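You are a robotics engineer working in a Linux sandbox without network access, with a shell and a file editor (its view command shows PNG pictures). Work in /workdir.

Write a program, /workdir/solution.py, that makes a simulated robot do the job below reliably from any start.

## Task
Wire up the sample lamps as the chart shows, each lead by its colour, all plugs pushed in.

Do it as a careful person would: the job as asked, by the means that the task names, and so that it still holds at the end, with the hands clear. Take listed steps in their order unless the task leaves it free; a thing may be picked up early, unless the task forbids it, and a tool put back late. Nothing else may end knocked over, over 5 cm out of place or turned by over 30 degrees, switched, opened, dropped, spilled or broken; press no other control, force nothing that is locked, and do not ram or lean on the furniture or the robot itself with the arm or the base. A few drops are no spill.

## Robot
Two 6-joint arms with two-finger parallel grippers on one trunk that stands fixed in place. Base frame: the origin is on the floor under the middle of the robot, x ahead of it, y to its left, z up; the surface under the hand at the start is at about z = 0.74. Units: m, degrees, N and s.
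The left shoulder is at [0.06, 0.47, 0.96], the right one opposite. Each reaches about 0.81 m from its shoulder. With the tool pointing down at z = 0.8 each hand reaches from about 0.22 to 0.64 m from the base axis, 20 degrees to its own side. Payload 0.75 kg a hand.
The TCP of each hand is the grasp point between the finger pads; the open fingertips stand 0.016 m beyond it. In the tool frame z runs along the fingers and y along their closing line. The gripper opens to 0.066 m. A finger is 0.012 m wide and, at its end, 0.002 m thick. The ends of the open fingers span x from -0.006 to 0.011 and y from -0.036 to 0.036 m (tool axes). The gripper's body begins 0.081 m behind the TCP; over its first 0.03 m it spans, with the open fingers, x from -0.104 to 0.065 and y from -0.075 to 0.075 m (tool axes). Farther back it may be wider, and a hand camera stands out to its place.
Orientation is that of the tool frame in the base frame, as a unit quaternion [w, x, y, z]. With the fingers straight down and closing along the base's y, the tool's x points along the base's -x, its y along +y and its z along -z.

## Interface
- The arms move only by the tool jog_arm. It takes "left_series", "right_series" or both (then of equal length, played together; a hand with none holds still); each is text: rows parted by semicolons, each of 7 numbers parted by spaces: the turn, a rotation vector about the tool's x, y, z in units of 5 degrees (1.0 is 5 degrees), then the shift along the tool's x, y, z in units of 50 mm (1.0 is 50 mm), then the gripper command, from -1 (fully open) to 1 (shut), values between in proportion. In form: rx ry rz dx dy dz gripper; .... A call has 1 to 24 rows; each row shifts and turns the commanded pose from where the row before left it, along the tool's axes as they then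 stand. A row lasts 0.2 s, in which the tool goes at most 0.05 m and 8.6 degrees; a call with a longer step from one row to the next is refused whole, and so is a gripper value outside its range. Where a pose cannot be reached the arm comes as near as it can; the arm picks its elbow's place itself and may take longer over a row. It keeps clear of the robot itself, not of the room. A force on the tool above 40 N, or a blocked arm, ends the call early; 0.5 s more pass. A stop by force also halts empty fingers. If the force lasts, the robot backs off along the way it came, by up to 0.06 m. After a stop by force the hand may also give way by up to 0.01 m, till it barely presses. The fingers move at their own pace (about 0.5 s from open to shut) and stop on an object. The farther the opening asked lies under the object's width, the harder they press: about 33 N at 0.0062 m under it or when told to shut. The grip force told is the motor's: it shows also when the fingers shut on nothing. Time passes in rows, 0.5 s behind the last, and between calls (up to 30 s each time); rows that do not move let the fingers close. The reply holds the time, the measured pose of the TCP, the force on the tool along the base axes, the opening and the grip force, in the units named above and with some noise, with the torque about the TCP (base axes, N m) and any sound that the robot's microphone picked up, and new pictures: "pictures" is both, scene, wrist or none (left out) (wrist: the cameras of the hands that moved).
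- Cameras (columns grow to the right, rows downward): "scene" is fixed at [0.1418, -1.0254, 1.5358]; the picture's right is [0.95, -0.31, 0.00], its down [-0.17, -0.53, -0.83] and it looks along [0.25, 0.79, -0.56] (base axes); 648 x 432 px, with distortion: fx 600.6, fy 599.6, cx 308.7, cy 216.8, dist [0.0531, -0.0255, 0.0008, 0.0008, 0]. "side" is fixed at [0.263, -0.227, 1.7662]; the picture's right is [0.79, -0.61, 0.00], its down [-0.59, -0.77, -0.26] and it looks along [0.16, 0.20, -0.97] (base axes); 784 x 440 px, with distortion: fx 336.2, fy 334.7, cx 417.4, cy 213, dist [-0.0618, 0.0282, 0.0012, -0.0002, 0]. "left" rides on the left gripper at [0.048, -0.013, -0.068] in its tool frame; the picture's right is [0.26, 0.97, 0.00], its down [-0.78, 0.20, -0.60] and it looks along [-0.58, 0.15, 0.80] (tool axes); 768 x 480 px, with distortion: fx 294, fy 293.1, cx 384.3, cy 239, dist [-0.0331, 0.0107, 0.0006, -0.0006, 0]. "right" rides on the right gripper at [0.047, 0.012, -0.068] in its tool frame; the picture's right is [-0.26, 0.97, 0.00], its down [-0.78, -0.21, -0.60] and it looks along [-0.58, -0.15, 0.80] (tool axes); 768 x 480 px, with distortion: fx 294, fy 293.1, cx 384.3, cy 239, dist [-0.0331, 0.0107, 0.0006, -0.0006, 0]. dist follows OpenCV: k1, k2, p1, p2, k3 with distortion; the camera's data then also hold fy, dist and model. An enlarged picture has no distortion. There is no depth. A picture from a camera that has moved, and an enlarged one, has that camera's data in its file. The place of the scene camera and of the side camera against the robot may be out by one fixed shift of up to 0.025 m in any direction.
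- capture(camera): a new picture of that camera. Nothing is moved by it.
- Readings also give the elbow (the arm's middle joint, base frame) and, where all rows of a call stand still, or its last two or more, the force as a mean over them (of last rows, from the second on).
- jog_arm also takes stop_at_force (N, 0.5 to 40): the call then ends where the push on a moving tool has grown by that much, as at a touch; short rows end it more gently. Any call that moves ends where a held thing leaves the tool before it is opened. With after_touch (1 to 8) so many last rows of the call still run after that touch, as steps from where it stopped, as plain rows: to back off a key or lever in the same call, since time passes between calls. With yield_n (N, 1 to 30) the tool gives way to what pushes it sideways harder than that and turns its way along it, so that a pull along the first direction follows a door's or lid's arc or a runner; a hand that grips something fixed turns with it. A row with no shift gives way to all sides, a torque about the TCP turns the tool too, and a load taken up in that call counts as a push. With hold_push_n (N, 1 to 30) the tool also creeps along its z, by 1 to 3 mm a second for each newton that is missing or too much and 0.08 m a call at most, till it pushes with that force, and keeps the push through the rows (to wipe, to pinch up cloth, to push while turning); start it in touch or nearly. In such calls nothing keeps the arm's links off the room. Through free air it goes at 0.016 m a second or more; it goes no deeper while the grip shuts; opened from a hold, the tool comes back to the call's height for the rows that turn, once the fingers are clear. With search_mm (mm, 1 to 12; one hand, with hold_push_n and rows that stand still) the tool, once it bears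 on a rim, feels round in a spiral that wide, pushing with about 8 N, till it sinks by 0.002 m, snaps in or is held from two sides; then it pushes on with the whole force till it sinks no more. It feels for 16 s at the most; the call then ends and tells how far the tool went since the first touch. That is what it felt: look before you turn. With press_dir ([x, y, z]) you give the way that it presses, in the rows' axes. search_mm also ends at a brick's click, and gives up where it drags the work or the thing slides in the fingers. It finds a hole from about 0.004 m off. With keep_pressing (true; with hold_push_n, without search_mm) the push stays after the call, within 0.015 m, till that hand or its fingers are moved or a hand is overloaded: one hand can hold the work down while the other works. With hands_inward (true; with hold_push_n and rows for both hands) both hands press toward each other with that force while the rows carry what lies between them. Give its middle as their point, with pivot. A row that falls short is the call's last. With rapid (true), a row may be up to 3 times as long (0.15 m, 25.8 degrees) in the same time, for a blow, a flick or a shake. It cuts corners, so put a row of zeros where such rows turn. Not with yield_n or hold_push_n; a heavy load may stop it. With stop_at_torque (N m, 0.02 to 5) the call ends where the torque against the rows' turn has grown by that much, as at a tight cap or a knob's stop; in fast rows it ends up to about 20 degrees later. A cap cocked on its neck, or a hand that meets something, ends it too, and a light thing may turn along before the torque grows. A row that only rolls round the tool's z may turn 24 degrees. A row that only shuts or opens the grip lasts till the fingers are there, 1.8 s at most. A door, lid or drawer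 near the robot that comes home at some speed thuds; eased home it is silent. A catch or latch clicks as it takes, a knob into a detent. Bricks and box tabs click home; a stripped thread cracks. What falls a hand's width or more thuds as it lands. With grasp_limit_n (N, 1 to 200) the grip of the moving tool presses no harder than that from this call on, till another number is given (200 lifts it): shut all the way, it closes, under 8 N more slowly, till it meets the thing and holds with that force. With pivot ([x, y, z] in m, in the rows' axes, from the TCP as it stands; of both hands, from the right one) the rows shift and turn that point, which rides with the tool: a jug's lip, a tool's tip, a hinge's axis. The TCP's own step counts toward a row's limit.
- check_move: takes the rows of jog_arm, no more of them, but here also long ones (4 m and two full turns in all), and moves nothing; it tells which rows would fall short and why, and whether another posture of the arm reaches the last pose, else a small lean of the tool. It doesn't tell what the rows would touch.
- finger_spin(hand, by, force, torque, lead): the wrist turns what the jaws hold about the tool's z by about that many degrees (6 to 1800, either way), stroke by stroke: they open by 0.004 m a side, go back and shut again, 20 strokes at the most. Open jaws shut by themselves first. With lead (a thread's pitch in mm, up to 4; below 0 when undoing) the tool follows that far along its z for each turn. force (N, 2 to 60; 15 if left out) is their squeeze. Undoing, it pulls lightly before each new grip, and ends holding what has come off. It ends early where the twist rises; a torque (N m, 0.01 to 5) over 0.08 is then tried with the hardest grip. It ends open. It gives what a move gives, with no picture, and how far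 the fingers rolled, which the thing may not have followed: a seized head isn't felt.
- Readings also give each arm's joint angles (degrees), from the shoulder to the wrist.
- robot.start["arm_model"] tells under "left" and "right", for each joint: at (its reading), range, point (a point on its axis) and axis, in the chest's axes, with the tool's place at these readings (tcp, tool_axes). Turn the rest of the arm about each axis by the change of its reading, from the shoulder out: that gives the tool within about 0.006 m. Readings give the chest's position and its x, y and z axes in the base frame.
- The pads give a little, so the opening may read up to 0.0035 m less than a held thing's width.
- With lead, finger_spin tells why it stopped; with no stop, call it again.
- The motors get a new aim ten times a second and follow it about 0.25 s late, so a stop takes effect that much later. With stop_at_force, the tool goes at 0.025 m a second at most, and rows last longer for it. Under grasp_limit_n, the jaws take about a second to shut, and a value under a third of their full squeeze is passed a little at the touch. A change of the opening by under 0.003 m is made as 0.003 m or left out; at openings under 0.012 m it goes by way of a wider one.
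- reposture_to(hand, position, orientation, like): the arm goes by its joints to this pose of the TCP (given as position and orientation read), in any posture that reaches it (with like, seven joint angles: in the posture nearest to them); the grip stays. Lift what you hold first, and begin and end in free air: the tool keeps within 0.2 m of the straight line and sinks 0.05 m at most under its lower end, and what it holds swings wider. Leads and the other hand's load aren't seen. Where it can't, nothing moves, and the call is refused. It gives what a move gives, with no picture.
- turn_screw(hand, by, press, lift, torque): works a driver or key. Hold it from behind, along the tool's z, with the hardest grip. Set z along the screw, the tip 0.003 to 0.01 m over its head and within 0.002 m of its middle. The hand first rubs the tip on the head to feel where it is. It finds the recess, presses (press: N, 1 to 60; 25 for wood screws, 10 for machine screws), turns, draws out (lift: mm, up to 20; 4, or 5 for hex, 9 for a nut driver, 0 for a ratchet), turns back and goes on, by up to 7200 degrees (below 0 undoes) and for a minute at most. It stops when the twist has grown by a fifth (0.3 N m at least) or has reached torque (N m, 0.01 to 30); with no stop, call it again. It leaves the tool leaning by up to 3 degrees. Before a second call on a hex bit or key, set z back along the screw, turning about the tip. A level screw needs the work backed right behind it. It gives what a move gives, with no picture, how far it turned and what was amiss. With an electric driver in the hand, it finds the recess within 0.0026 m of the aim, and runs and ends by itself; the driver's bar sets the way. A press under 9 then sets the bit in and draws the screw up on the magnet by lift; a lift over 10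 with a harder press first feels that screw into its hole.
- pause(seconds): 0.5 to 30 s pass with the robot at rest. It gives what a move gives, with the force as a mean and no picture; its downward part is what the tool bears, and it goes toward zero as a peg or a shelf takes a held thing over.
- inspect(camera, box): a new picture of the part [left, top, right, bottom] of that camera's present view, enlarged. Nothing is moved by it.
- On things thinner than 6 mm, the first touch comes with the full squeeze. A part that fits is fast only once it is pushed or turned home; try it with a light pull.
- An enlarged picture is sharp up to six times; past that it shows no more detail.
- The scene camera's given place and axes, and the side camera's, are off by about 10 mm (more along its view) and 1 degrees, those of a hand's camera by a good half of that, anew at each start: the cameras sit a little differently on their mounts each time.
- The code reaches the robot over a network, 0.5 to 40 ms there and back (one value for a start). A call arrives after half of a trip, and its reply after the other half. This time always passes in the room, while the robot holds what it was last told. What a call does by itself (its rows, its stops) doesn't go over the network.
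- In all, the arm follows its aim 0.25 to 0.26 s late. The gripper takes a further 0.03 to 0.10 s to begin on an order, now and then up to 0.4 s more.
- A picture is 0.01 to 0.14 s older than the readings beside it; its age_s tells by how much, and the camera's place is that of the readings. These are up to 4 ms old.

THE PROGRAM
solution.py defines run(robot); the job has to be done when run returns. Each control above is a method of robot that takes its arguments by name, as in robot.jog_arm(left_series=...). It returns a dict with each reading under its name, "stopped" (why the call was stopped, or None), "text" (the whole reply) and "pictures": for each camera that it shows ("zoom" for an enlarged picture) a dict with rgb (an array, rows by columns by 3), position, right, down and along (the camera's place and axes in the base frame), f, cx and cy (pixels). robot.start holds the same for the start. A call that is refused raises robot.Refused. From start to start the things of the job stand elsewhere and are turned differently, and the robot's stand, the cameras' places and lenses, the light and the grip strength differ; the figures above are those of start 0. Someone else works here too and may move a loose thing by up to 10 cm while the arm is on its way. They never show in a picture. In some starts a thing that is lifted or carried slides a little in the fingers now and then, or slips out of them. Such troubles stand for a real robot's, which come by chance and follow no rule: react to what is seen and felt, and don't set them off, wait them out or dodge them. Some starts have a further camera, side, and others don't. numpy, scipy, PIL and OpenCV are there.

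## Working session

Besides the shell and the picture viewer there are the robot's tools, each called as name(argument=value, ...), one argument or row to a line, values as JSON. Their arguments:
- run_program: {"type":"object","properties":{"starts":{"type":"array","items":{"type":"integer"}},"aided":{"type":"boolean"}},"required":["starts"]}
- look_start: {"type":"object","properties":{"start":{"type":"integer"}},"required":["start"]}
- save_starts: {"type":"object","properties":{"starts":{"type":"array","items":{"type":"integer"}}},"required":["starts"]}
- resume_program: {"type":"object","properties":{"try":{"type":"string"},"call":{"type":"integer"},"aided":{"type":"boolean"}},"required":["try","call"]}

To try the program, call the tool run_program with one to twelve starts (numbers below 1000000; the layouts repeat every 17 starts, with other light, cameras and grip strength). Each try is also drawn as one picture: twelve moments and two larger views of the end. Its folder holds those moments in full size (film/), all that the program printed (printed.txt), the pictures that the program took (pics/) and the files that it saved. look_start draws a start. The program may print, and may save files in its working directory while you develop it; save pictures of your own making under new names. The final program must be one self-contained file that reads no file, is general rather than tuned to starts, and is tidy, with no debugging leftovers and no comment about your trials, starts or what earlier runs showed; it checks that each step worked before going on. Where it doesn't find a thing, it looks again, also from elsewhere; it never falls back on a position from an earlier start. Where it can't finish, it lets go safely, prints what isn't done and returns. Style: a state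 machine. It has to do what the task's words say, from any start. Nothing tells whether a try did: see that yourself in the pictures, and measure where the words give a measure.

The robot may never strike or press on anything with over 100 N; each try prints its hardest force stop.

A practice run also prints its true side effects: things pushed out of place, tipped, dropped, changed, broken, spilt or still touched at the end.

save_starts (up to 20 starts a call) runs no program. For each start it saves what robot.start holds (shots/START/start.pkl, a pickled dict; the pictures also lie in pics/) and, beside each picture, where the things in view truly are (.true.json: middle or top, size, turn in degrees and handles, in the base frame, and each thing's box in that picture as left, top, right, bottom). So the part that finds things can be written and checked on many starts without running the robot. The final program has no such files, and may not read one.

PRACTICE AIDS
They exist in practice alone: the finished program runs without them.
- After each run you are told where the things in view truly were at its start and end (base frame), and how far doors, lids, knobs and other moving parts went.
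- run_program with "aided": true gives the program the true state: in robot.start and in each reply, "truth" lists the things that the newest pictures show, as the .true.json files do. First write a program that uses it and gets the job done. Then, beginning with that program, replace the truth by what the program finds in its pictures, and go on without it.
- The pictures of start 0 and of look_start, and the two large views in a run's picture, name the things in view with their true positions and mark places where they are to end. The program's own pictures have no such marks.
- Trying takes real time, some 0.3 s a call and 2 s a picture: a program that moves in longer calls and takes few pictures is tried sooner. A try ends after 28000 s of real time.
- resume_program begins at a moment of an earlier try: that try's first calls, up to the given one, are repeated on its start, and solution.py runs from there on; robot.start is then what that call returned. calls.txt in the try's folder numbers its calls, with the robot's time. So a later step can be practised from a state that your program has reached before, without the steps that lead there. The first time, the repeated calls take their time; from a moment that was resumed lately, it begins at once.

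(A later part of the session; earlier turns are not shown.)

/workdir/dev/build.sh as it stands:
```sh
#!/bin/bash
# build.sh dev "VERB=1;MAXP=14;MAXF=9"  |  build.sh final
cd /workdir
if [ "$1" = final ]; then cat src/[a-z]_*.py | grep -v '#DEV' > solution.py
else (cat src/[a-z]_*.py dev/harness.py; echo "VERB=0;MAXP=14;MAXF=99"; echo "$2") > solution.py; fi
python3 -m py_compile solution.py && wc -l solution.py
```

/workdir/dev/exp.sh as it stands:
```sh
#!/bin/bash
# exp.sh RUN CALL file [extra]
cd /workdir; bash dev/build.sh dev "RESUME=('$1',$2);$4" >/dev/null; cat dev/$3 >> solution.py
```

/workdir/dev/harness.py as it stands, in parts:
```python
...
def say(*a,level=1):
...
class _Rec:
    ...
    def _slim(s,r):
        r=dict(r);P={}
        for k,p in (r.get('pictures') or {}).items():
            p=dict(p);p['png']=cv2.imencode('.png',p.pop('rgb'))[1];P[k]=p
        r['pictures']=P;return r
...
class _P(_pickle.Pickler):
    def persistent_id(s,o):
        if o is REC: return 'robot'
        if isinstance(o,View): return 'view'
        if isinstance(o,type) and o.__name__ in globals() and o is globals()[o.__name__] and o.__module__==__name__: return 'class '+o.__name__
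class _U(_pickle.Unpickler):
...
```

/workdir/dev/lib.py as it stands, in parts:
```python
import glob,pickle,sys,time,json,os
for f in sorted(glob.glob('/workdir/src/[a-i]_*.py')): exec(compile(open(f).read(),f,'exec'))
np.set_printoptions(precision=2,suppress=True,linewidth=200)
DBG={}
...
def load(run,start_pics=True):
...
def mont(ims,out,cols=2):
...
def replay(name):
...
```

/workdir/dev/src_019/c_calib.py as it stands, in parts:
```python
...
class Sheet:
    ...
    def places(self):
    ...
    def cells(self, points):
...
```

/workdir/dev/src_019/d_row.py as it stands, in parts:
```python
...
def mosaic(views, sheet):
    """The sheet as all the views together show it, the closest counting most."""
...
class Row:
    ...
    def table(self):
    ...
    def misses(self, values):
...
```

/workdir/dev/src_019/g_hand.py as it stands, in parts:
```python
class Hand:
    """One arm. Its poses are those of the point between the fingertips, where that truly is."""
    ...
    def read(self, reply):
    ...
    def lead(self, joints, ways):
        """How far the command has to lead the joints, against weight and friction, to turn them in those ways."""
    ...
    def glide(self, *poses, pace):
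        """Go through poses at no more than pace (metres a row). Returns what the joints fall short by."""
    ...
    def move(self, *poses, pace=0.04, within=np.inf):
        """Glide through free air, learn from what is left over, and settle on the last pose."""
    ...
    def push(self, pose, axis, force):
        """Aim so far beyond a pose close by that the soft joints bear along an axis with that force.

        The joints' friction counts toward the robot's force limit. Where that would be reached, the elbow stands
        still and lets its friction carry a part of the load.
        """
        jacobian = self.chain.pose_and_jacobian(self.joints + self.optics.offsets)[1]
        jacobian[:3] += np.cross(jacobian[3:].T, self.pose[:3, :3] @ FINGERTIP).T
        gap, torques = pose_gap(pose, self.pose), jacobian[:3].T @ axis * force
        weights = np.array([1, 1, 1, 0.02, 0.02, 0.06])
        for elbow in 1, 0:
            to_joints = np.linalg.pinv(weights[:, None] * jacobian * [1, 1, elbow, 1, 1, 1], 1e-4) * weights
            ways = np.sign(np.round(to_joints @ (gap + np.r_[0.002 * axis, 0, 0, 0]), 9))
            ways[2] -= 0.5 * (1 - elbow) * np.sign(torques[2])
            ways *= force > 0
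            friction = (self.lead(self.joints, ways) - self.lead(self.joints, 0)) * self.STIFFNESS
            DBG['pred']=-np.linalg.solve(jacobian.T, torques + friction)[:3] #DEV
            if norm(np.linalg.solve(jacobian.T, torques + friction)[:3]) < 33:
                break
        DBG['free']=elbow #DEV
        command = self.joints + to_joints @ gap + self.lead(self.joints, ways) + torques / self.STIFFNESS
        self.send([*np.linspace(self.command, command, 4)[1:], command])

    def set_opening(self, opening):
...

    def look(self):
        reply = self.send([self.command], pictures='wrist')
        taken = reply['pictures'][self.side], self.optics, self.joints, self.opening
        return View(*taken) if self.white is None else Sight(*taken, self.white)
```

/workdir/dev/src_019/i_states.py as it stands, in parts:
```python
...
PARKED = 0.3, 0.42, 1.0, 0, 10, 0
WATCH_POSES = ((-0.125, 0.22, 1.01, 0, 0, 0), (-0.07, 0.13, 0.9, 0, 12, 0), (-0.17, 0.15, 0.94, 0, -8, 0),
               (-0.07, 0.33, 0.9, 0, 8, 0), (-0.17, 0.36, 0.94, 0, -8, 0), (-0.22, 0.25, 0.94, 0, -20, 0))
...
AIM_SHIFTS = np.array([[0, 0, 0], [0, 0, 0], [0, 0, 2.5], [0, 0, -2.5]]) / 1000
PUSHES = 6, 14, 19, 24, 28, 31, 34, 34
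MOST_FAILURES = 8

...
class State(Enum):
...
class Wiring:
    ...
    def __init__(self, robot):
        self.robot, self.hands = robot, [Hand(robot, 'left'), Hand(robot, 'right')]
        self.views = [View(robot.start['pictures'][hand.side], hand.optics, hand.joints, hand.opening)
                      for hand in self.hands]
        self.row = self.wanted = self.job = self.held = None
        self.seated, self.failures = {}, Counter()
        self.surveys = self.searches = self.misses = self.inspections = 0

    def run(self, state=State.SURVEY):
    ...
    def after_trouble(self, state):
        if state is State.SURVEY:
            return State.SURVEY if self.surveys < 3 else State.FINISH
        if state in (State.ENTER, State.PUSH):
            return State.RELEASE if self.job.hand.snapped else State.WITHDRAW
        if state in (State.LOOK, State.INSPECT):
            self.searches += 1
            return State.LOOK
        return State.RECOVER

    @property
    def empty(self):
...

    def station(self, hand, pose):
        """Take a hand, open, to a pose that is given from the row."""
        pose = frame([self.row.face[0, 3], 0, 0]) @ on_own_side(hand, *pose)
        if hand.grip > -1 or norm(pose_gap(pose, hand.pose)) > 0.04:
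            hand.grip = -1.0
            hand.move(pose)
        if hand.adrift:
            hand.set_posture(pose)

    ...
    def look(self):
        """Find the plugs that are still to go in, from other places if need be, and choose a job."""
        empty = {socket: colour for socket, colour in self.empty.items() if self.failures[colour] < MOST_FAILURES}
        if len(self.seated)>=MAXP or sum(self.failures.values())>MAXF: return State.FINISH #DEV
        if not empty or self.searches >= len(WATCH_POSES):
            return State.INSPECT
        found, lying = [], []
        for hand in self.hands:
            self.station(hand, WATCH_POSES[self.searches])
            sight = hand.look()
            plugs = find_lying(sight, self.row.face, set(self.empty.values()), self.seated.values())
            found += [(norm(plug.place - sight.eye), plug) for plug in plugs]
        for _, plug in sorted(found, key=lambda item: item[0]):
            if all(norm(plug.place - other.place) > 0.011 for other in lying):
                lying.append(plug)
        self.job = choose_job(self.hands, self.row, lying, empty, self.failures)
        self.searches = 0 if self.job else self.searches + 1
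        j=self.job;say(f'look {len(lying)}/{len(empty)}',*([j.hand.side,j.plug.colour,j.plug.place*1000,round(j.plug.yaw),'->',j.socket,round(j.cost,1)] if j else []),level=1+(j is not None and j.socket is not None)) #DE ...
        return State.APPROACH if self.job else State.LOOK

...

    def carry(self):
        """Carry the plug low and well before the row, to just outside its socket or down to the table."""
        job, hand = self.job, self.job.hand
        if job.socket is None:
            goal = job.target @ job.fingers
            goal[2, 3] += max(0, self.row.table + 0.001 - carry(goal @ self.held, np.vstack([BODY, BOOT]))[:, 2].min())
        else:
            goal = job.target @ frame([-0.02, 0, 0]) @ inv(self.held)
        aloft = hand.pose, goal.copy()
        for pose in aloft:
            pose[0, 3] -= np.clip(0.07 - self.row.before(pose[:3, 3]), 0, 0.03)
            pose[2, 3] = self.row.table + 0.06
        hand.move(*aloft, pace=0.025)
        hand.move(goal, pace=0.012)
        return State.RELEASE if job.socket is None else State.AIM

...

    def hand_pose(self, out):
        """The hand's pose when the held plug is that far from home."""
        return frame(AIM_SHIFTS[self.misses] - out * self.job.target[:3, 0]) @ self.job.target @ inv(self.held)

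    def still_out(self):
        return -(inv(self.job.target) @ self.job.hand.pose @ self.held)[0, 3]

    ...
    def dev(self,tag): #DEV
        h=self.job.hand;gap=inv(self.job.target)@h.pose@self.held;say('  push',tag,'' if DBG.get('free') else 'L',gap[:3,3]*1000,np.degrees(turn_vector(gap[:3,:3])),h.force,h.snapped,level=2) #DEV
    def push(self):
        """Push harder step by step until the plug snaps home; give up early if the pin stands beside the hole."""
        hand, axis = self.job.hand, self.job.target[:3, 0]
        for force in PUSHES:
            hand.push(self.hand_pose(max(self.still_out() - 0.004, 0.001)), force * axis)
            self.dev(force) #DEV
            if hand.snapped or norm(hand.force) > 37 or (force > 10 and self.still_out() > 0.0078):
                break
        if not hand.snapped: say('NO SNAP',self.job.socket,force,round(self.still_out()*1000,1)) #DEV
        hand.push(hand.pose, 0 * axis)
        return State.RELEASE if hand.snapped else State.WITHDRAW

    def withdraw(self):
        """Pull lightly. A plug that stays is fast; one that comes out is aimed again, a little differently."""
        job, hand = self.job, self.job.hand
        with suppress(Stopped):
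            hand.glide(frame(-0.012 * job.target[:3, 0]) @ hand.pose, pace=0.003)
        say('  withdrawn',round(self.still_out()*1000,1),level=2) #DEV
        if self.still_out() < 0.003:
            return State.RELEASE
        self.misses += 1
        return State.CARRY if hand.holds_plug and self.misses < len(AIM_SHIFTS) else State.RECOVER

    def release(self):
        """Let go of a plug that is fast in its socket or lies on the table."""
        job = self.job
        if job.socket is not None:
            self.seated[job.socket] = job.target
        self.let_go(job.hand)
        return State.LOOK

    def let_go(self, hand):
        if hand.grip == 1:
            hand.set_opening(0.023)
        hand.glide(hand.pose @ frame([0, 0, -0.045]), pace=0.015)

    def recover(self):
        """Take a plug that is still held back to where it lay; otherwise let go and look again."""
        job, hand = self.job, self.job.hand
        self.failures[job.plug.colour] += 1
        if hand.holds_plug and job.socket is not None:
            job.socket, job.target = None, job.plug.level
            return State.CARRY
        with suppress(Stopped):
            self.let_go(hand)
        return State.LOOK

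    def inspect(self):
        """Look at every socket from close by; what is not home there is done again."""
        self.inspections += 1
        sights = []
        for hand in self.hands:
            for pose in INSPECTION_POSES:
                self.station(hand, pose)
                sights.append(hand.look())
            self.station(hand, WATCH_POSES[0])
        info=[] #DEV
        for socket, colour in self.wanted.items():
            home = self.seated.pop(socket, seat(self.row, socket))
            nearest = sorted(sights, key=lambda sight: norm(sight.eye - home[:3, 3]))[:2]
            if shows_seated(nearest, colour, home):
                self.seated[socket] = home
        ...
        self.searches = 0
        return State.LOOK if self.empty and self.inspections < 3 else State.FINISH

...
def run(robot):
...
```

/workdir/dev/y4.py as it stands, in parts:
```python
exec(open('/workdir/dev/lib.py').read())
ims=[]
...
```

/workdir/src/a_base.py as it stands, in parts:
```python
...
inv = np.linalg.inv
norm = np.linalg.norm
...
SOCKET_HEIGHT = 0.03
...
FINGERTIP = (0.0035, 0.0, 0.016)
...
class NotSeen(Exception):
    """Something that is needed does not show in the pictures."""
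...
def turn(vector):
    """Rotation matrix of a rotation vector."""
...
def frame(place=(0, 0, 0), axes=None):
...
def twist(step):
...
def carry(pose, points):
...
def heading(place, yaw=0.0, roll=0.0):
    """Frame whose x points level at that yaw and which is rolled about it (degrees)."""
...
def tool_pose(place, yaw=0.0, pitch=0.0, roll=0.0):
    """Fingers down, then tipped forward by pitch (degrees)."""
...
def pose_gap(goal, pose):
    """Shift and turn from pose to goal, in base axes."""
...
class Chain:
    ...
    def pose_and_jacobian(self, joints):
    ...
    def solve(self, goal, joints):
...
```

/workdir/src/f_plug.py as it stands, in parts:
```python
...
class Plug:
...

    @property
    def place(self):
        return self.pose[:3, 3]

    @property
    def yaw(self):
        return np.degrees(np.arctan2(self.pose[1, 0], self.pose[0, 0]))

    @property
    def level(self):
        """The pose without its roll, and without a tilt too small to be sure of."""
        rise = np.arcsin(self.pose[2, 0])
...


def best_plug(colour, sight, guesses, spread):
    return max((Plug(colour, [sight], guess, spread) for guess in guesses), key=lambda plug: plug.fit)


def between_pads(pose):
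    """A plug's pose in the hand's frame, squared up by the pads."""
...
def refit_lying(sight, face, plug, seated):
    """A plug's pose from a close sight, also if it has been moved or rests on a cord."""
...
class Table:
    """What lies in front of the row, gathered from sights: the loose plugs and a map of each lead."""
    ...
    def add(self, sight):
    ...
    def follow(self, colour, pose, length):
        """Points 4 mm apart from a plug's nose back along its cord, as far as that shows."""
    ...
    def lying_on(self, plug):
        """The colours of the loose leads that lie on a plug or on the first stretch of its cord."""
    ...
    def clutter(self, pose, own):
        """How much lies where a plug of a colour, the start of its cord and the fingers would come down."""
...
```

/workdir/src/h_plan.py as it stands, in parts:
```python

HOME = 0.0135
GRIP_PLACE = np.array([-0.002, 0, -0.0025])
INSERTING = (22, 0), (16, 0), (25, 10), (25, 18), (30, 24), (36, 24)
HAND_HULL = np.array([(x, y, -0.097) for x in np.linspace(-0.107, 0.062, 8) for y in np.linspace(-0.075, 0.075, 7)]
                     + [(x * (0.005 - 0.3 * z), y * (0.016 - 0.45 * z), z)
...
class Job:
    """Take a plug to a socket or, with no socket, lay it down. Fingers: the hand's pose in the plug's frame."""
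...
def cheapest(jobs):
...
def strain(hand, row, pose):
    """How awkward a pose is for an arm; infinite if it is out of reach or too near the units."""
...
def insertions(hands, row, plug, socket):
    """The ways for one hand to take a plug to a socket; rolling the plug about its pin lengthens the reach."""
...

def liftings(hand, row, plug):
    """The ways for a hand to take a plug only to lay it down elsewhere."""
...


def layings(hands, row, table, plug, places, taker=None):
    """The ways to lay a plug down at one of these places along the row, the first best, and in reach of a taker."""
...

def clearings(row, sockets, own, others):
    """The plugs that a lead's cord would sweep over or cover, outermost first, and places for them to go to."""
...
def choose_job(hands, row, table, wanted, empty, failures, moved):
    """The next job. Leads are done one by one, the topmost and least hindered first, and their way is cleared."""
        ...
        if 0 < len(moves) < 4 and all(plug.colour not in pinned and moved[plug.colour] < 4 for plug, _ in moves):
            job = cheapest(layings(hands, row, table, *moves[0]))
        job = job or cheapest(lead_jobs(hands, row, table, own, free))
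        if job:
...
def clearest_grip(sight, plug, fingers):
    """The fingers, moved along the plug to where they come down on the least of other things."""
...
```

```bash
cd /workdir && cat > dev/ed.py <<'EOF'
def sub(path,a,b,new):
    s=open(path).read();i=s.index(a);j=s.index(b,i) if b else len(s)
    open(path,'w').write(s[:i]+new+s[j:])
def rep(path,a,b):
    s=open(path).read();assert s.count(a)==1,(path,a,s.count(a));open(path,'w').write(s.replace(a,b))
A,C,D,E,F,G,H,I=['/workdir/src/'+n+'.py' for n in 'a_base c_calib d_row e_chart f_plug g_hand h_plan i_states'.split()]
EOF
python3 - <<'EOF'
exec(open('/workdir/dev/ed.py').read())
sub(H,'def liftings','def clearings','''def lifting(hand, row, plug):
    """The handiest way for a hand to take a plug only to lay it down elsewhere."""
    jobs = []
    for yaw, pitch, roll in product((0, 10, -10), (30, 15, 0, -20), (0, 15, -15)):
        fingers = tool_pose(GRIP_PLACE, yaw, pitch, roll)
        cost = (abs(yaw) + abs(roll)) / 10 + abs(pitch - 15) / 30
        jobs.append(Job(cost + strain(hand, row, plug.level @ fingers), hand, plug, fingers))
    return cheapest(jobs)


def laying(liftings, row, table, places, taker=None):
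    """The best job that lays a plug on a free spot at one of these places along the row, in reach of a taker."""
    jobs = []
    for job, place, out in product(filter(None, liftings), places, (0.11, 0.09, 0.13, 0.07)):
        spot = heading(row.face[:3, 3], row.yaw) @ frame([-out, place - row.face[1, 3], 0.007 - SOCKET_HEIGHT])
        gaps = np.array([norm(spot[:3, 3] - other.place) for other in table.plugs if other is not job.plug])
        cost = 20 * table.clutter(spot, job.plug.colour) + 3 * np.exp(-(gaps / 0.04) ** 2).sum()
        cost += 15 * norm([place - places[0], out - 0.11]) + strain(job.hand, row, spot @ job.fingers)
        if taker:
            cost += 3 * strain(taker, row, spot @ tool_pose(GRIP_PLACE, 0, 22))
        jobs.append(replace(job, cost=job.cost + cost, target=spot, socket=None))
    return cheapest(jobs)


def delivery(hands, row, table, plug, socket):
    """The job that puts a plug in its socket or, if no hand can, lays it where the socket's hand can take it."""
    job, place = cheapest(insertions(hands, row, plug, socket)), row.places[socket, 1]
    if job and job.cost < 5:
        return job
    taker = max(hands, key=lambda hand: hand.sign * place)
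    step = laying([lifting(hand, row, plug) for hand in hands], row, table, place + ASIDE, taker)
    return cheapest([job, step and replace(step, cost=5 + step.cost / 5)])


''')
rep(H,"            job = cheapest(layings(hands, row, table, *moves[0]))\n","            job = laying([lifting(hand, row, moves[0][0]) for hand in hands], row, table, moves[0][1])\n")
rep(H,"HAND_HULL =","ASIDE = np.array(sorted(np.arange(-0.2, 0.21, 0.02), key=abs))\nHAND_HULL =")
rep(I,"WATCH_POSES = ((-0.125, 0.22, 1.01, 0, 0, 0),","WATCH_POSES = ((-0.17, 0.22, 1.01, -15, 0, 0),")
rep(I,"PUSHES = 6, 14, 19, 24, 28, 31, 34, 34\n","PUSHES = 8, 14, 18, 22, 25, 28, 30, 32, 34, 34, 34, 34\nPULLS = 6, 14, 22\n")
rep(I,'''        self.row = self.wanted = self.job = self.held = None
        self.seated, self.failures = {}, Counter()
        self.surveys = self.searches = self.misses = self.inspections = 0
''','''        self.row = self.wanted = self.table = self.job = self.held = None
        self.seated, self.failures, self.moved, self.misses = {}, Counter(), Counter(), Counter()
        self.surveys = self.inspections = 0
''')
rep(I,'''        if state in (State.LOOK, State.INSPECT):
            self.searches += 1
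            return State.LOOK
        return State.RECOVER
''','''        return State.LOOK if state in (State.LOOK, State.INSPECT) else State.RECOVER
''')
sub(I,'    def look(self):','    def carry(self)','''    def look(self):
        """Find the plugs that are still to go in, from other places too if need be, and choose a job."""
        if len(self.seated)>=MAXP or sum(self.failures.values())>MAXF: return State.FINISH #DEV
        if not self.hopeful:
            return State.INSPECT
        self.table = Table(self.row.face, set(self.empty.values()), list(self.seated.values()))
        begun = {self.wanted[socket] for socket in self.seated} & set(self.hopeful.values())
        for pose in WATCH_POSES:
            for hand in self.hands:
                self.station(hand, pose)
                self.table.add(hand.look())
            missing = begun - {plug.colour for plug in self.table.plugs}
            if not missing and self.choose():
                return State.APPROACH
        self.failures.update(dict.fromkeys(missing, 3))
        say('MISSING',missing) #DEV
        return State.APPROACH if self.choose() else State.INSPECT

    def choose(self):
        self.job = choose_job(self.hands, self.row, self.table, self.wanted, self.hopeful, self.failures, self.moved)
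        j=self.job;say(f'look {len(self.table.plugs)}/{len(self.empty)}',*([j.hand.side,j.plug.colour,j.plug.place*1000,round(j.plug.yaw),'->',j.socket,j.target[:2,3]*1000,round(j.cost,1)] if j else []),level=1+(j is not None and j.socket is not None));say('  leads',*[f'{c}{r:g}/{m}{p}' for c,r,m,p in DBG['leads']],level=2) #DEV
        return self.job

    def approach(self):
        """Hover over the plug and fit its pose from close by. If the grip does not suit that, choose anew."""
        job, hand = self.job, self.job.hand
        self.station(self.hands[hand is self.hands[0]], WATCH_POSES[0])
        hand.set_opening(0.023)
        for _ in range(3):
            hand.move(job.plug.level @ job.fingers @ frame([0, 0, -0.045]), within=0.006)
            sight = hand.look()
            plug = refit_lying(sight, self.row.face, job.plug, self.seated.values())
            moved = norm(pose_gap(plug.level, job.plug.level) * [1, 1, 1, 0.04, 0.04, 0.04])
            self.table.plugs[self.table.plugs.index(job.plug)], job.plug = plug, plug
            say('  hover',round(moved*1000,1),plug.place*1000,np.degrees([np.arcsin(plug.pose[2,0]),np.arctan2(plug.pose[2,1],plug.pose[2,2])]),round(plug.fit,2),level=2) #DEV
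            if strain(hand, self.row, plug.level @ job.fingers) > 12:
                say('REPLAN') #DEV
                self.failures[plug.colour] += 1
                self.station(hand, WATCH_POSES[0])
                return State.APPROACH if self.choose() else State.LOOK
            if moved < 0.012:
                job.fingers = clearest_grip(sight, plug, job.fingers)
                return State.GRASP
        raise NotSeen('the plug lying still')

    def grasp(self):
        """Shut the fingers on the plug, after every second failure higher up, and draw it from under any cord."""
        job, hand = self.job, self.job.hand
        goal = frame([0, 0, 0.003 * (self.failures[job.plug.colour] % 2)]) @ job.plug.level @ job.fingers
        hand.move(goal @ frame([0, 0, -0.015]), pace=0.015, within=0.002)
        hand.glide(goal, pace=0.005)
        gap=pose_gap(goal,hand.pose)[:3]*1000 #DEV
        hand.set_opening(0)
        say('  grip',hand.opening,gap,DBG['clutter'],level=2) #DEV
        if not hand.holds_plug:
            raise NotSeen('the plug alone between the fingers')
        self.held = between_pads(inv(hand.pose) @ job.plug.level)
        x, y, _ = -0.035 * job.plug.pose[:3, 0]
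        hand.glide(frame([min(x, 0), y, 0.005]) @ hand.pose, pace=0.012)
        return State.CARRY

''')
rep(I,'''    def station(self''','''    @property
    def hopeful(self):
        """The empty sockets whose leads have not been given up."""
        return {socket: colour for socket, colour in self.empty.items() if self.failures[colour] < MOST_FAILURES}

    def station(self''')
sub(I,'    def hand_pose(self','    def still_out','''    def hand_pose(self, out, yaw=0.0):
        """The hand's pose for the held plug that far from home, its nose a little up because pushing tips it down."""
        shift = AIM_SHIFTS[self.misses[self.job.socket] % len(AIM_SHIFTS)]
        pin = frame(shift) @ self.job.target @ frame([PIN - out, 0, 0], turn(np.radians([0, -2, yaw])))
        return pin @ frame([-PIN, 0, 0]) @ inv(self.held)

''')
rep(H,"HOME = 0.0135\n","HOME, PIN = 0.0135, 0.018\n")
sub(I,'    def push(self):','    def let_go','''    def push(self):
        """Push harder step by step, at last with a wiggle, until the plug snaps home."""
        hand, axis, force = self.job.hand, self.job.target[:3, 0], 0
        for step, firmer in enumerate(PUSHES):
            force = firmer if norm(hand.force) < 33 else force
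            hand.push(self.hand_pose(self.still_out() - 0.001, 2 * (-1) ** step * (step > 5)), axis, force)
            self.dev(force) #DEV
            beside_hole, sliding = step > 1 and self.still_out() > 0.0075, self.still_out() < -0.004
            if hand.snapped or beside_hole or sliding:
                break
        if hand.snapped:
            hand.push(self.hand_pose(self.still_out() - 0.001), axis, min(force, 18))
        if not hand.snapped: say('NO SNAP',self.job.socket,force,round(self.still_out()*1000,1)) #DEV
        hand.push(hand.pose, axis, 0)
        return State.RELEASE if hand.snapped else State.WITHDRAW

    def withdraw(self):
        """Pull on a plug that did not snap. If it stays, it is fast; if not, it is aimed or gripped anew."""
        job, hand = self.job, self.job.hand
        for force in PULLS:
            if hand.holds_plug and self.still_out() < 0.008:
                hand.push(self.hand_pose(self.still_out() + 0.004), -job.target[:3, 0], force)
        hand.push(hand.pose, job.target[:3, 0], 0)
        say('  withdrawn',round(self.still_out()*1000,1),level=2) #DEV
        if hand.holds_plug and abs(self.still_out()) < 0.003:
            return State.RELEASE
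        hand.glide(self.hand_pose(max(self.still_out(), 0.02)), pace=0.005)
        self.misses[job.socket] += 1
        return State.CARRY if hand.holds_plug and self.misses[job.socket] % 2 else State.RECOVER

    def release(self):
        """Let go of a plug that is fast in its socket or lies on the table."""
        job = self.job
        if job.socket is None:
            self.moved[job.plug.colour] += 1
        else:
            self.seated[job.socket] = job.target
        self.let_go(job.hand)
        return State.LOOK

''')
sub(I,'    def recover(self):','    def inspect','''    def recover(self):
        """Lay a plug that is still held on a free spot; otherwise let go and look again."""
        job, hand = self.job, self.job.hand
        self.failures[job.plug.colour] += 1
        if hand.holds_plug and job.socket is not None:
            back = replace(job, target=job.plug.level, socket=None)
            self.job = laying([job], self.row, self.table, job.target[1, 3] + ASIDE) or back
            return State.CARRY
        with suppress(Stopped):
            self.let_go(hand)
        return State.LOOK

''')
rep(I,"        self.searches = 0\n        return State.LOOK if self.empty","        return State.LOOK if self.empty")
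rep(I,"h.force,h.snapped,level=2)","h.force,DBG.get('pred'),h.snapped,level=2)")
rep('/workdir/dev/harness.py',"        if isinstance(o,View): return 'view'\n","        if isinstance(o,View) or (isinstance(o,np.ndarray) and o.size>100000): return 'view'\n")
EOF
cat > dev/y5.py <<'EOF'
# planner on recorded looks: y5.py RUN[:n-th look] ...
exec(open('/workdir/dev/lib.py').read())
ims=[]
for a in sys.argv[1:]:
    r,k=(a+':0').split(':')[:2];log,notes,row,wanted,sight,lines=replay(r);t0=time.time()
    L=[l for l in lines if ' look ' in l];i=int(L[int(k)][1:L[int(k)].index(']')])
    class R: start={**log[0][2]}
    hands=[Hand(R,s) for s in ('left','right')];S=[]
    for h in hands:
        j=i
        while h.side not in log[j][2]['pictures']: j-=1
        S.append(sight(j));h.optics=S[-1].optics
    T=Table(row.face,set(wanted.values()),[])
    for s in S: T.add(s)
    j=choose_job(hands,row,T,wanted,wanted,Counter(),Counter())
    print(a,len(T.plugs),[(p.colour[:3],T.lying_on(p)) for p in T.plugs if T.lying_on(p)],*[f'{c}{r:g}/{m}{p}' for c,r,m,p in DBG['leads']],'=>',j.plug.colour,j.socket,j.target[:2,3],round(time.time()-t0,1))
    im=np.ascontiguousarray(np.uint8(mosaic(S,T.sheet)))
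    for p in T.plugs:
        for u in T.sheet.cells(T.follow(p.colour,p.level,0.12)): cv2.circle(im,tuple(np.int32(u)),1,(255,255,255),-1)
    ims.append(cv2.resize(im[:250,120:-50],None,fx=0.7,fy=0.7,interpolation=cv2.INTER_AREA))
mont(ims,'m1.png',2)
EOF
python3 dev/y5.py 019_start144 019_start151 016_start125 019_start138
```

```text
019_start144 12 [] bla18/2 ora18/2 gre19/3 red20/4 blu23/5 pur24/6 yel26/10 => orange None [0.42 0.47] 2.4
019_start151 11 [] ora16/0 bla18/2 gre18/2 pur21/5 yel21/5 red24/6 => orange 2 [0.49 0.31] 2.0
016_start125 12 [('gre', {'purple'})] bla18/2 ora20/4 red20/4 gre22/2P pur22/6 yel22/6 => orange None [0.4  0.46] 1.7
019_start138 14 [] ora16/0 bla18/2 gre18/2 blu20/4 red20/4 pur22/6 yel28/12 => orange 2 [0.49 0.16] 2.2
```

```bash
cd /workdir && cat > dev/x2.py <<'EOF'
def EXPERIMENT(w):
    w.moved,w.misses,w.table=Counter(),Counter(),None;w.failures=Counter()
    globals()['MAXP']=len(w.seated)+1;globals()['MAXF']=2
    w.run(State.LOOK)
EOF
bash dev/exp.sh 019_start149 375 x2.py VERB=2
```

```text
(no output)
```

resume_program(
  try="019_start149",
  call=375,
)

```text
start 149: the program ran to its end; ended at 769 s after 38 calls; force stops 1, the hardest at 40 N; side effects: none; picture: runs/030_start149/film.png
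truly, at the start (base frame, m): red lead middle [0.404, -0.05, 0.743]; red plug middle [0.483, 0.028, 0.747], turned -58.0 degrees; red plug middle [0.507, -0.016, 0.747], turned -62.0 degrees; orange lead middle [0.361, 0.23, 0.742]; orange plug middle [0.457, 0.284, 0.747], turned -74.0 degrees; orange plug middle [0.471, 0.234, 0.747], turned -74.0 degrees; blue lead middle [0.374, -0.221, 0.742]; blue plug middle [0.476, -0.179, 0.747], turned -82.0 degrees; blue plug middle [0.482, -0.231, 0.747], turned -81.0 degrees; green lead middle [0.301, -0.266, 0.744]; green plug middle [0.407, -0.301, 0.747], turned -118.0 degrees; green plug middle [0.391, -0.315, 0.747], turned -105.0 degrees; yellow lead middle [0.308, -0.354, 0.742]; yellow plug middle [0.41, -0.395, 0.747], turned -126.0 degrees; yellow plug middle [0.379, -0.438, 0.747], turned -126.0 degrees; purple lead middle [0.36, -0.137, 0.742]
truly, at the end (base frame, m): red lead middle [0.471, 0.037, 0.765]; red plug middle [0.546, 0.12, 0.771], turned -90.0 degrees; red plug middle [0.544, -0.053, 0.769], turned -87.0 degrees; orange lead middle [0.44, 0.194, 0.754]; orange plug middle [0.546, 0.225, 0.77], turned -90.0 degrees; orange plug middle [0.546, 0.16, 0.77], turned -90.0 degrees; blue lead middle [0.512, -0.257, 0.795]; blue plug middle [0.544, -0.172, 0.769], turned -89.0 degrees; blue plug middle [0.545, -0.313, 0.77], turned -92.0 degrees; green lead middle [0.501, -0.303, 0.783]; green plug middle [0.53, -0.349, 0.747], turned 157.0 degrees; green plug middle [0.545, -0.418, 0.77], turned -94.0 degrees; yellow lead middle [0.475, -0.168, 0.765]; yellow plug middle [0.545, -0.132, 0.771], turned -90.0 degrees; yellow plug middle [0.546, -0.244, 0.77], turned -90.0 degrees; purple lead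 middle [0.441, -0.042, 0.756]
[379] look 1/1 left red [493.6  51.  749. ] -6 -> 3 [552.1 119.3] 0.2
[379]   leads red8/0
[382]   hover 2.6 [493.7  48.9 749.8] [-0.9 39.7] 1.0
[386]   grip 0.0183 [-0.5  0.4  0.5] [64.  60.6 65.4 53.9 63.6]
[386] TROUBLE GRASP NotSeen('the plug alone between the fingers')
[391] look 1/1 left red [496.   52.1 750.5] 0 -> 3 [552.1 119.3] 0.2
[391]   leads red8.5/0
[394]   hover 2.3 [497.1  51.2 748.8] [  0.2 -33.6] 1.0
[397]   grip 0.013 [-0.7  1.1 -2.1] [71.9 65.9 76.3 58.5 77.2]
[401]   held [-0.5 -0.1 -0.7] [-0.5  0.6 -0.3] 0.96 0.96
[403]   push enter L [-7.  -0.2 -1.3] [ 0.2 -1.6  0.6] [-14.9  11.5   4.3] None False
[404]   push 8  [-4.6 -0.4 -1.3] [ 0.2 -2.1 -0. ] [-13.7   3.2   2. ] [-26.9  15.5   6.7] False
[405]   push 14 L [-3.4 -0.6 -0.8] [ 0.  -2.5 -0. ] [-6.6 -7.4 -5.7] [ -0.4 -13.7  -6. ] False
[406]   push 18 L [ 1.2 -0.3  1. ] [ 0.  -3.5 -0.6] [-10.1  -7.3 -10.1] [ -4.5 -13.7  -6.1] True
All leads are plugged in as the chart shows.
calls 414 time 769.4 cpu 3
```

```bash
cd /workdir && python3 - <<'EOF'
exec(open('/workdir/dev/ed.py').read())
sub(F,'''        """The pose without its roll''','\n\ndef best_plug','''        """The pose to grip the plug in: with no slight tilt, and only with the roll that the pads cannot take out."""
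        rise = np.arcsin(self.pose[2, 0])
        roll = (np.degrees(np.arctan2(self.pose[2, 1], self.pose[2, 2])) + 45) % 90 - 45
        tilted = heading(self.place, self.yaw) @ twist([0, 0, 0, 0, -rise * (abs(rise) > 0.1), 0])
        return tilted @ heading([0, 0, 0], 0, roll - np.clip(roll, -25, 25))
''')
sub(G,'        The joints\' friction counts','        DBG[\'free\']','''        The joints' friction counts toward the robot's force limit. Where that would be reached, the elbow and
        then the shoulder stand still, and the elbow's friction carries a part of the load.
        """
        jacobian = self.chain.pose_and_jacobian(self.joints + self.optics.offsets)[1]
        jacobian[:3] += np.cross(jacobian[3:].T, self.pose[:3, :3] @ FINGERTIP).T
        gap, torques = pose_gap(pose, self.pose), jacobian[:3].T @ axis * force
        weights = np.array([1, 1, 1, 0.02, 0.02, 0.06])
        for shoulder, elbow in (1, 1), (1, 0), (0, 0):
            to_joints = np.linalg.pinv(weights[:, None] * jacobian * [1, shoulder, elbow, 1, 1, 1], 1e-4) * weights
            ways = np.sign(np.round(to_joints @ (gap + np.r_[0.005 * axis, 0, 0, 0]), 9))
            ways[2] -= 0.5 * (1 - elbow) * np.sign(torques[2])
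            ways *= force > 0
            friction = (self.lead(self.joints, ways) - self.lead(self.joints, 0)) * self.STIFFNESS
            DBG['pred']=-np.linalg.solve(jacobian.T, torques + friction)[:3] #DEV
            if norm(np.linalg.solve(jacobian.T, torques + friction)[:3]) < 35:
                break
''')
rep(G,"DBG['free']=elbow","DBG['free']=elbow+shoulder")
rep(I,"'' if DBG.get('free') else 'L'","'LEF'[DBG.get('free',2)]")
EOF
cat > dev/pushes.py <<'EOF'
import re,glob,sys
for d in sorted(glob.glob('/workdir/runs/'+sys.argv[1]+'_*')):
    L=open(d+'/lines.txt').read().split('\n');out=[];sock=None;top=0
    for l in L:
        m=re.search(r'look .*-> (\d+)',l)
        if m: sock=m.group(1)
        m=re.search(r'push (\d+) (\w) *\[ *(\S+) +(\S+) +(\S+) *\] \[.*?\] \[ *(\S+) +(\S+) +(\S+) *\] \[.*\] (\w+)',l)
        if m: top=max(top,sum(float(m.group(k))**2 for k in (6,7,8))**.5)
        if m and m.group(9)=='True': out.append(f"{m.group(1)}{m.group(2)}")
    ins=[l for l in L if 'inspect' in l]
    print(d.split('start')[1],' '.join(out),f'max{top:.0f}','|',' '.join(x.split('/')[0] for x in ins[-1].split()[2:]) if ins else '')
EOF
cat > dev/sum.sh <<'EOF'
#!/bin/bash
for d in /workdir/runs/$1*; do echo "== $(basename $d) $(grep -E ' look .*->' $d/lines.txt | awk '{c=substr($5,1,2); if ($0 ~ /-> None/) c="(" c ")"; printf "%s ", c}')"; grep -E 'TROUBLE|NO SNAP|HEARD|REPLAN|MISSING' $d/lines.txt | sed 's/stopped in row \([0-9]*\) ([a-z]* hand): the force on the tool passed its limit at/r\1/; s/(the readings.*//; s/TROUBLE //; s/NotSeen//; s/  */ /g; s/\[ /[/g' | cut -c1-65 | paste -sd' ' | cut -c1-700; done
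EOF
bash dev/build.sh dev "VERB=0;MAXP=99;MAXF=12"
```

```text
1467 solution.py
```

run_program(
  starts=[153,155,159,161,166,168],
)

```text
start 153: the program ran to its end; ended at 812 s after 420 calls; force stops 1, the hardest at 40 N; side effects: none; picture: runs/031_start153/film.png
truly, at the start (base frame, m): red lead middle [0.329, 0.059, 0.742]; red plug middle [0.402, 0.14, 0.747], turned -56.0 degrees; red plug middle [0.432, 0.098, 0.747], turned -55.0 degrees; orange lead middle [0.326, 0.353, 0.742]; orange plug middle [0.429, 0.391, 0.747], turned -83.0 degrees; orange plug middle [0.435, 0.34, 0.747], turned -83.0 degrees; blue lead middle [0.294, -0.078, 0.742]; blue plug middle [0.403, -0.062, 0.747], turned -96.0 degrees; blue plug middle [0.397, -0.114, 0.747], turned -96.0 degrees; green lead middle [0.319, -0.197, 0.742]; green plug middle [0.422, -0.158, 0.747], turned -83.0 degrees; green plug middle [0.428, -0.21, 0.747], turned -83.0 degrees; yellow lead middle [0.355, -0.379, 0.742]; yellow plug middle [0.45, -0.323, 0.747], turned -73.0 degrees; yellow plug middle [0.465, -0.373, 0.747], turned -73.0 degrees; purple lead middle [0.31, 0.011, 0.744]
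truly, at the end (base frame, m): red lead middle [0.397, 0.135, 0.754]; red plug middle [0.496, 0.22, 0.77], turned -89.0 degrees; red plug middle [0.495, 0.048, 0.769], turned -91.0 degrees; orange lead middle [0.39, 0.288, 0.753]; orange plug middle [0.495, 0.325, 0.769], turned -90.0 degrees; orange plug middle [0.496, 0.26, 0.77], turned -90.0 degrees; blue lead middle [0.394, -0.141, 0.753]; blue plug middle [0.495, -0.072, 0.769], turned -90.0 degrees; green lead middle [0.39, -0.286, 0.755]; green plug middle [0.496, -0.254, 0.77], turned -90.0 degrees; green plug middle [0.496, -0.319, 0.77], turned -91.0 degrees; yellow lead middle [0.392, -0.089, 0.756]; yellow plug middle [0.495, -0.032, 0.769], turned -90.0 degrees; yellow plug middle [0.495, -0.144, 0.771], turned -90.0 degrees; purple lead middle [0.408, 0.056, 0.766]; purple plug middle [0.495, 0.115, 0.77], turned -90.0 degrees
All leads are plugged in as the chart shows.
calls 421 time 811.5 cpu 47

start 155: the program crashed; ended at 405 s after 209 calls; force stops 0; side effects: none; picture: runs/031_start155/film.png
truly, at the start (base frame, m): red lead middle [0.317, 0.015, 0.744]; red plug middle [0.427, 0.029, 0.747], turned -94.0 degrees; red plug middle [0.419, -0.023, 0.747], turned -101.0 degrees; orange lead middle [0.36, 0.271, 0.742]; orange plug middle [0.47, 0.276, 0.747], turned -101.0 degrees; orange plug middle [0.46, 0.225, 0.747], turned -101.0 degrees; blue lead middle [0.325, -0.146, 0.742]; blue plug middle [0.434, -0.176, 0.747], turned -116.0 degrees; blue plug middle [0.403, -0.218, 0.747], turned -116.0 degrees; green lead middle [0.318, -0.296, 0.742]; green plug middle [0.423, -0.263, 0.747], turned -86.0 degrees; green plug middle [0.426, -0.315, 0.747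], turned -86.0 degrees; yellow lead middle [0.353, -0.372, 0.742]; yellow plug middle [0.463, -0.382, 0.747], turned -109.0 degrees; yellow plug middle [0.446, -0.431, 0.747], turned -109.0 degrees; purple lead middle [0.325, -0.099, 0.744]
truly, at the end (base frame, m): red lead middle [0.397, 0.033, 0.753]; red plug middle [0.495, 0.12, 0.769], turned -89.0 degrees; red plug middle [0.495, -0.052, 0.769], turned -91.0 degrees; orange lead middle [0.39, 0.188, 0.754]; orange plug middle [0.496, 0.225, 0.77], turned -90.0 degrees; orange plug middle [0.496, 0.16, 0.77], turned -90.0 degrees; blue lead middle [0.325, -0.146, 0.742]; blue plug middle [0.434, -0.176, 0.747], turned -116.0 degrees; blue plug middle [0.403, -0.218, 0.747], turned -116.0 degrees; green lead middle [0.318, -0.296, 0.742]; green plug middle [0.423, -0.263, 0.747], turned -86.0 degrees; green plug middle [0.426, -0.315, 0.747], turned -86.0 degrees; yellow lead middle [0.353, -0.372, 0.742]; yellow plug middle [0.463, -0.382, 0.747], turned -109.0 degrees; yellow plug middle [0.446, -0.431, 0.747], turned -109.0 degrees; purple lead middle [0.391, -0.036, 0.753]
calls 210 time 405.1 cpu 34
Traceback (most recent call last):
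  File "solution.py", line 1461, in run
    else: _run(REC)
          ~~~~^^^^^
  File "solution.py", line 1417, in run
    Wiring(robot).run()
    ~~~~~~~~~~~~~~~~~^^
  File "solution.py", line 1166, in run
    state = getattr(self, state.name.lower())()
  File "solution.py", line 1229, in look
    if not missing and self.choose():
                       ~~~~~~~~~~~^^
  File "solution.py", line 1236, in choose
    self.job = choose_job(self.hands, self.row, self.table, self.wanted, self.hopeful, self.failures, self.moved)
               ~~~~~~~~~~^^^^^^^^^^^^^^^^^^^^^^^^^^^^^^^^^^^^^^^^^^^^^^^^^^^^^^^^^^^^^^^^^^^^^^^^^^^^^^^^^^^^^^^^
  File "solution.py", line 1084, in choose_job
    pinned = {plug.colour for plug in table.plugs if table.lying_on(plug)}
                                                     ~~~~~~~~~~~~~~^^^^^^
  File "solution.py", line 813, in lying_on
    hidden = self.share(plug.colour, points) < 0.3
             ~~~~~~~~~~^^^^^^^^^^^^^^^^^^^^^
  File "solution.py", line 793, in share
    return sample(self.maps[colour], self.sheet.cells(points).reshape(1, -1, 2)).reshape(points.shape[:-1])
           ~~~~~~^^^^^^^^^^^^^^^^^^^^^^^^^^^^^^^^^^^^^^^^^^^^^^^^^^^^^^^^^^^^^^^
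  File "solution.py", line 353, in sample
    return cv2.remap(image, pixels[..., 0], pixels[..., 1], cv2.INTER_LINEAR, borderMode=cv2.BORDER_REPLICATE)
           ~~~~~~~~~^^^^^^^^^^^^^^^^^^^^^^^^^^^^^^^^^^^^^^^^^^^^^^^^^^^^^^^^^^^^^^^^^^^^^^^^^^^^^^^^^^^^^^^^^^
cv2.error: OpenCV(4.12.0) /io/opencv/modules/imgproc/src/imgwarp.cpp:1703: error: (-215:Assertion failed) !_map1.empty() in function 'remap'

start 159: the program crashed; ended at 433 s after 225 calls; force stops 1, the hardest at 40 N; side effects: none; picture: runs/031_start159/film.png
truly, at the start (base frame, m): red lead middle [0.333, 0.064, 0.742]; red plug middle [0.425, 0.125, 0.747], turned -70.0 degrees; red plug middle [0.442, 0.076, 0.747], turned -70.0 degrees; orange lead middle [0.311, 0.394, 0.742]; orange plug middle [0.416, 0.359, 0.747], turned -122.0 degrees; orange plug middle [0.388, 0.315, 0.747], turned -122.0 degrees; blue lead middle [0.257, -0.038, 0.742]; blue plug middle [0.363, -0.009, 0.747], turned -89.0 degrees; blue plug middle [0.364, -0.061, 0.747], turned -89.0 degrees; green lead middle [0.346, -0.163, 0.742]; green plug middle [0.456, -0.167, 0.747], turned -106.0 degrees; green plug middle [0.443, -0.217, 0.747], turned -106.0 degrees; yellow lead middle [0.306, -0.334, 0.742]; yellow plug middle [0.406, -0.289, 0.747], turned -80.0 degrees; yellow plug middle [0.416, -0.34, 0.747], turned -80.0 degrees; purple lead middle [0.35, -0.105, 0.75]
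truly, at the end (base frame, m): red lead middle [0.397, 0.135, 0.754]; red plug middle [0.496, 0.22, 0.77], turned -90.0 degrees; orange lead middle [0.39, 0.288, 0.755]; orange plug middle [0.496, 0.325, 0.77], turned -90.0 degrees; orange plug middle [0.496, 0.26, 0.77], turned -90.0 degrees; blue lead middle [0.257, -0.038, 0.742]; blue plug middle [0.363, -0.009, 0.747], turned -89.0 degrees; blue plug middle [0.364, -0.061, 0.747], turned -89.0 degrees; green lead middle [0.346, -0.163, 0.742]; green plug middle [0.456, -0.167, 0.747], turned -106.0 degrees; green plug middle [0.443, -0.217, 0.747], turned -106.0 degrees; yellow lead middle [0.306, -0.334, 0.742]; yellow plug middle [0.406, -0.289, 0.747], turned -80.0 degrees; yellow plug middle [0.416, -0.34, 0.747], turned -80.0 degrees; purple lead middle [0.35, -0.105, 0.75]; purple plug middle [0.432, -0.039, 0.747], turned -64.0 degrees
calls 226 time 432.5 cpu 38
Traceback (most recent call last):
  File "solution.py", line 1461, in run
    else: _run(REC)
          ~~~~^^^^^
  File "solution.py", line 1417, in run
    Wiring(robot).run()
    ~~~~~~~~~~~~~~~~~^^
  File "solution.py", line 1166, in run
    state = getattr(self, state.name.lower())()
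  File "solution.py", line 1229, in look
    if not missing and self.choose():
                       ~~~~~~~~~~~^^
  File "solution.py", line 1236, in choose
    self.job = choose_job(self.hands, self.row, self.table, self.wanted, self.hopeful, self.failures, self.moved)
               ~~~~~~~~~~^^^^^^^^^^^^^^^^^^^^^^^^^^^^^^^^^^^^^^^^^^^^^^^^^^^^^^^^^^^^^^^^^^^^^^^^^^^^^^^^^^^^^^^^
  File "solution.py", line 1084, in choose_job
    pinned = {plug.colour for plug in table.plugs if table.lying_on(plug)}
                                                     ~~~~~~~~~~~~~~^^^^^^
  File "solution.py", line 813, in lying_on
    hidden = self.share(plug.colour, points) < 0.3
             ~~~~~~~~~~^^^^^^^^^^^^^^^^^^^^^
  File "solution.py", line 793, in share
    return sample(self.maps[colour], self.sheet.cells(points).reshape(1, -1, 2)).reshape(points.shape[:-1])
           ~~~~~~^^^^^^^^^^^^^^^^^^^^^^^^^^^^^^^^^^^^^^^^^^^^^^^^^^^^^^^^^^^^^^^
  File "solution.py", line 353, in sample
    return cv2.remap(image, pixels[..., 0], pixels[..., 1], cv2.INTER_LINEAR, borderMode=cv2.BORDER_REPLICATE)
           ~~~~~~~~~^^^^^^^^^^^^^^^^^^^^^^^^^^^^^^^^^^^^^^^^^^^^^^^^^^^^^^^^^^^^^^^^^^^^^^^^^^^^^^^^^^^^^^^^^^
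cv2.error: OpenCV(4.12.0) /io/opencv/modules/imgproc/src/imgwarp.cpp:1703: error: (-215:Assertion failed) !_map1.empty() in function 'remap'

start 161: the program ran to its end; ended at 871 s after 463 calls; force stops 0; side effects: none; picture: runs/031_start161/film.png
truly, at the start (base frame, m): red lead middle [0.295, 0.13, 0.742]; red plug middle [0.405, 0.123, 0.747], turned -107.0 degrees; red plug middle [0.39, 0.073, 0.747], turned -107.0 degrees; orange lead middle [0.259, 0.272, 0.742]; orange plug middle [0.343, 0.343, 0.747], turned -64.0 degrees; orange plug middle [0.366, 0.296, 0.747], turned -64.0 degrees; blue lead middle [0.277, -0.129, 0.742]; blue plug middle [0.373, -0.075, 0.747], turned -75.0 degrees; blue plug middle [0.387, -0.125, 0.747], turned -75.0 degrees; green lead middle [0.348, -0.099, 0.75]; green plug middle [0.451, -0.078, 0.747], turned -90.0 degrees; green plug middle [0.451, -0.13, 0.747], turned -90.0 degrees; yellow lead middle [0.254, -0.251, 0.742]; yellow plug middle [0.359, -0.284, 0.747], turned -121.0 degrees; yellow plug middle [0.332, -0.328, 0.747], turned -121.0 degrees; purple lead middle [0.283, -0.006, 0.742]
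truly, at the end (base frame, m): red lead middle [0.397, 0.135, 0.753]; red plug middle [0.495, 0.22, 0.769], turned -89.0 degrees; red plug middle [0.495, 0.048, 0.769], turned -91.0 degrees; orange lead middle [0.39, 0.289, 0.753]; orange plug middle [0.495, 0.325, 0.769], turned -90.0 degrees; orange plug middle [0.495, 0.26, 0.769], turned -90.0 degrees; blue lead middle [0.395, -0.134, 0.755]; blue plug middle [0.495, -0.072, 0.769], turned -90.0 degrees; blue plug middle [0.495, -0.214, 0.771], turned -90.0 degrees; green lead middle [0.405, -0.263, 0.762]; green plug middle [0.495, -0.319, 0.771], turned -90.0 degrees; green plug middle [0.496, -0.254, 0.77], turned -90.0 degrees; yellow lead middle [0.397, -0.112, 0.756]; yellow plug middle [0.495, -0.033, 0.77], turned -88.0 degrees; yellow plug middle [0.495, -0.144, 0.77], turned -90.0 degrees; purple lead middle [0.391, 0.062, 0.754]
All leads are plugged in as the chart shows.
calls 464 time 870.5 cpu 51

start 166: the program ran to its end; ended at 1006 s after 547 calls; force stops 0; side effects: none; picture: runs/031_start166/film.png
truly, at the start (base frame, m): red lead middle [0.404, -0.05, 0.743]; red plug middle [0.483, 0.028, 0.747], turned -58.0 degrees; red plug middle [0.507, -0.016, 0.747], turned -62.0 degrees; orange lead middle [0.361, 0.23, 0.742]; orange plug middle [0.457, 0.284, 0.747], turned -74.0 degrees; orange plug middle [0.471, 0.234, 0.747], turned -74.0 degrees; blue lead middle [0.373, -0.221, 0.742]; blue plug middle [0.476, -0.179, 0.747], turned -82.0 degrees; blue plug middle [0.482, -0.231, 0.747], turned -81.0 degrees; green lead middle [0.301, -0.266, 0.744]; green plug middle [0.407, -0.301, 0.747], turned -117.0 degrees; green plug middle [0.391, -0.315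, 0.747], turned -105.0 degrees; yellow lead middle [0.308, -0.354, 0.742]; yellow plug middle [0.41, -0.396, 0.747], turned -126.0 degrees; yellow plug middle [0.379, -0.438, 0.747], turned -126.0 degrees; purple lead middle [0.36, -0.137, 0.742]
truly, at the end (base frame, m): red lead middle [0.418, -0.048, 0.747]; red plug middle [0.484, 0.029, 0.747], turned -63.0 degrees; red plug middle [0.545, -0.052, 0.769], turned -90.0 degrees; orange lead middle [0.449, 0.17, 0.763]; orange plug middle [0.546, 0.225, 0.769], turned -90.0 degrees; orange plug middle [0.545, 0.16, 0.769], turned -90.0 degrees; blue lead middle [0.444, -0.242, 0.754]; blue plug middle [0.545, -0.172, 0.769], turned -90.0 degrees; blue plug middle [0.546, -0.314, 0.77], turned -90.0 degrees; green lead middle [0.44, -0.383, 0.755]; green plug middle [0.546, -0.354, 0.77], turned -90.0 degrees; green plug middle [0.546, -0.419, 0.77], turned -91.0 degrees; yellow lead middle [0.442, -0.189, 0.754]; yellow plug middle [0.545, -0.132, 0.769], turned -90.0 degrees; yellow plug middle [0.546, -0.244, 0.77], turned -90.0 degrees; purple lead middle [0.441, -0.039, 0.756]
Not done: red plug in socket 4 from the left
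calls 548 time 1005.8 cpu 71

start 168: the program ran to its end; ended at 1155 s after 607 calls; force stops 4, the hardest at 42 N; side effects: none; picture: runs/031_start168/film.png
truly, at the start (base frame, m): red lead middle [0.274, 0.097, 0.742]; red plug middle [0.362, 0.163, 0.747], turned -67.0 degrees; red plug middle [0.383, 0.115, 0.747], turned -67.0 degrees; orange lead middle [0.361, 0.368, 0.742]; orange plug middle [0.467, 0.396, 0.747], turned -89.0 degrees; orange plug middle [0.468, 0.344, 0.747], turned -89.0 degrees; blue lead middle [0.285, -0.024, 0.742]; blue plug middle [0.394, -0.01, 0.747], turned -96.0 degrees; blue plug middle [0.388, -0.062, 0.747], turned -96.0 degrees; green lead middle [0.353, -0.127, 0.742]; green plug middle [0.461, -0.103, 0.747], turned -91.0 degrees; green plug middle [0.459, -0.156, 0.747], turned -92.0 degrees; yellow lead middle [0.33, -0.197, 0.744]; yellow plug middle [0.435, -0.229, 0.747], turned -121.0 degrees; yellow plug middle [0.409, -0.274, 0.747], turned -123.0 degrees; purple lead middle [0.357, 0.101, 0.744]
truly, at the end (base frame, m): red lead middle [0.422, 0.182, 0.768]; red plug middle [0.496, 0.27, 0.77], turned -90.0 degrees; red plug middle [0.495, 0.099, 0.771], turned -93.0 degrees; orange lead middle [0.401, 0.383, 0.759]; orange plug middle [0.496, 0.375, 0.769], turned -90.0 degrees; orange plug middle [0.468, 0.347, 0.755], turned -125.0 degrees; blue lead middle [0.394, -0.091, 0.753]; blue plug middle [0.495, -0.022, 0.769], turned -90.0 degrees; blue plug middle [0.496, -0.164, 0.77], turned -90.0 degrees; green lead middle [0.39, -0.236, 0.754]; green plug middle [0.495, -0.204, 0.769], turned -90.0 degrees; green plug middle [0.496, -0.269, 0.77], turned -90.0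 degrees; yellow lead middle [0.391, -0.039, 0.755]; yellow plug middle [0.495, 0.018, 0.769], turned -88.0 degrees; yellow plug middle [0.496, -0.094, 0.77], turned -90.0 degrees; purple lead middle [0.395, 0.11, 0.754]
Not done: orange plug in socket 3 from the left
calls 608 time 1154.6 cpu 86
```

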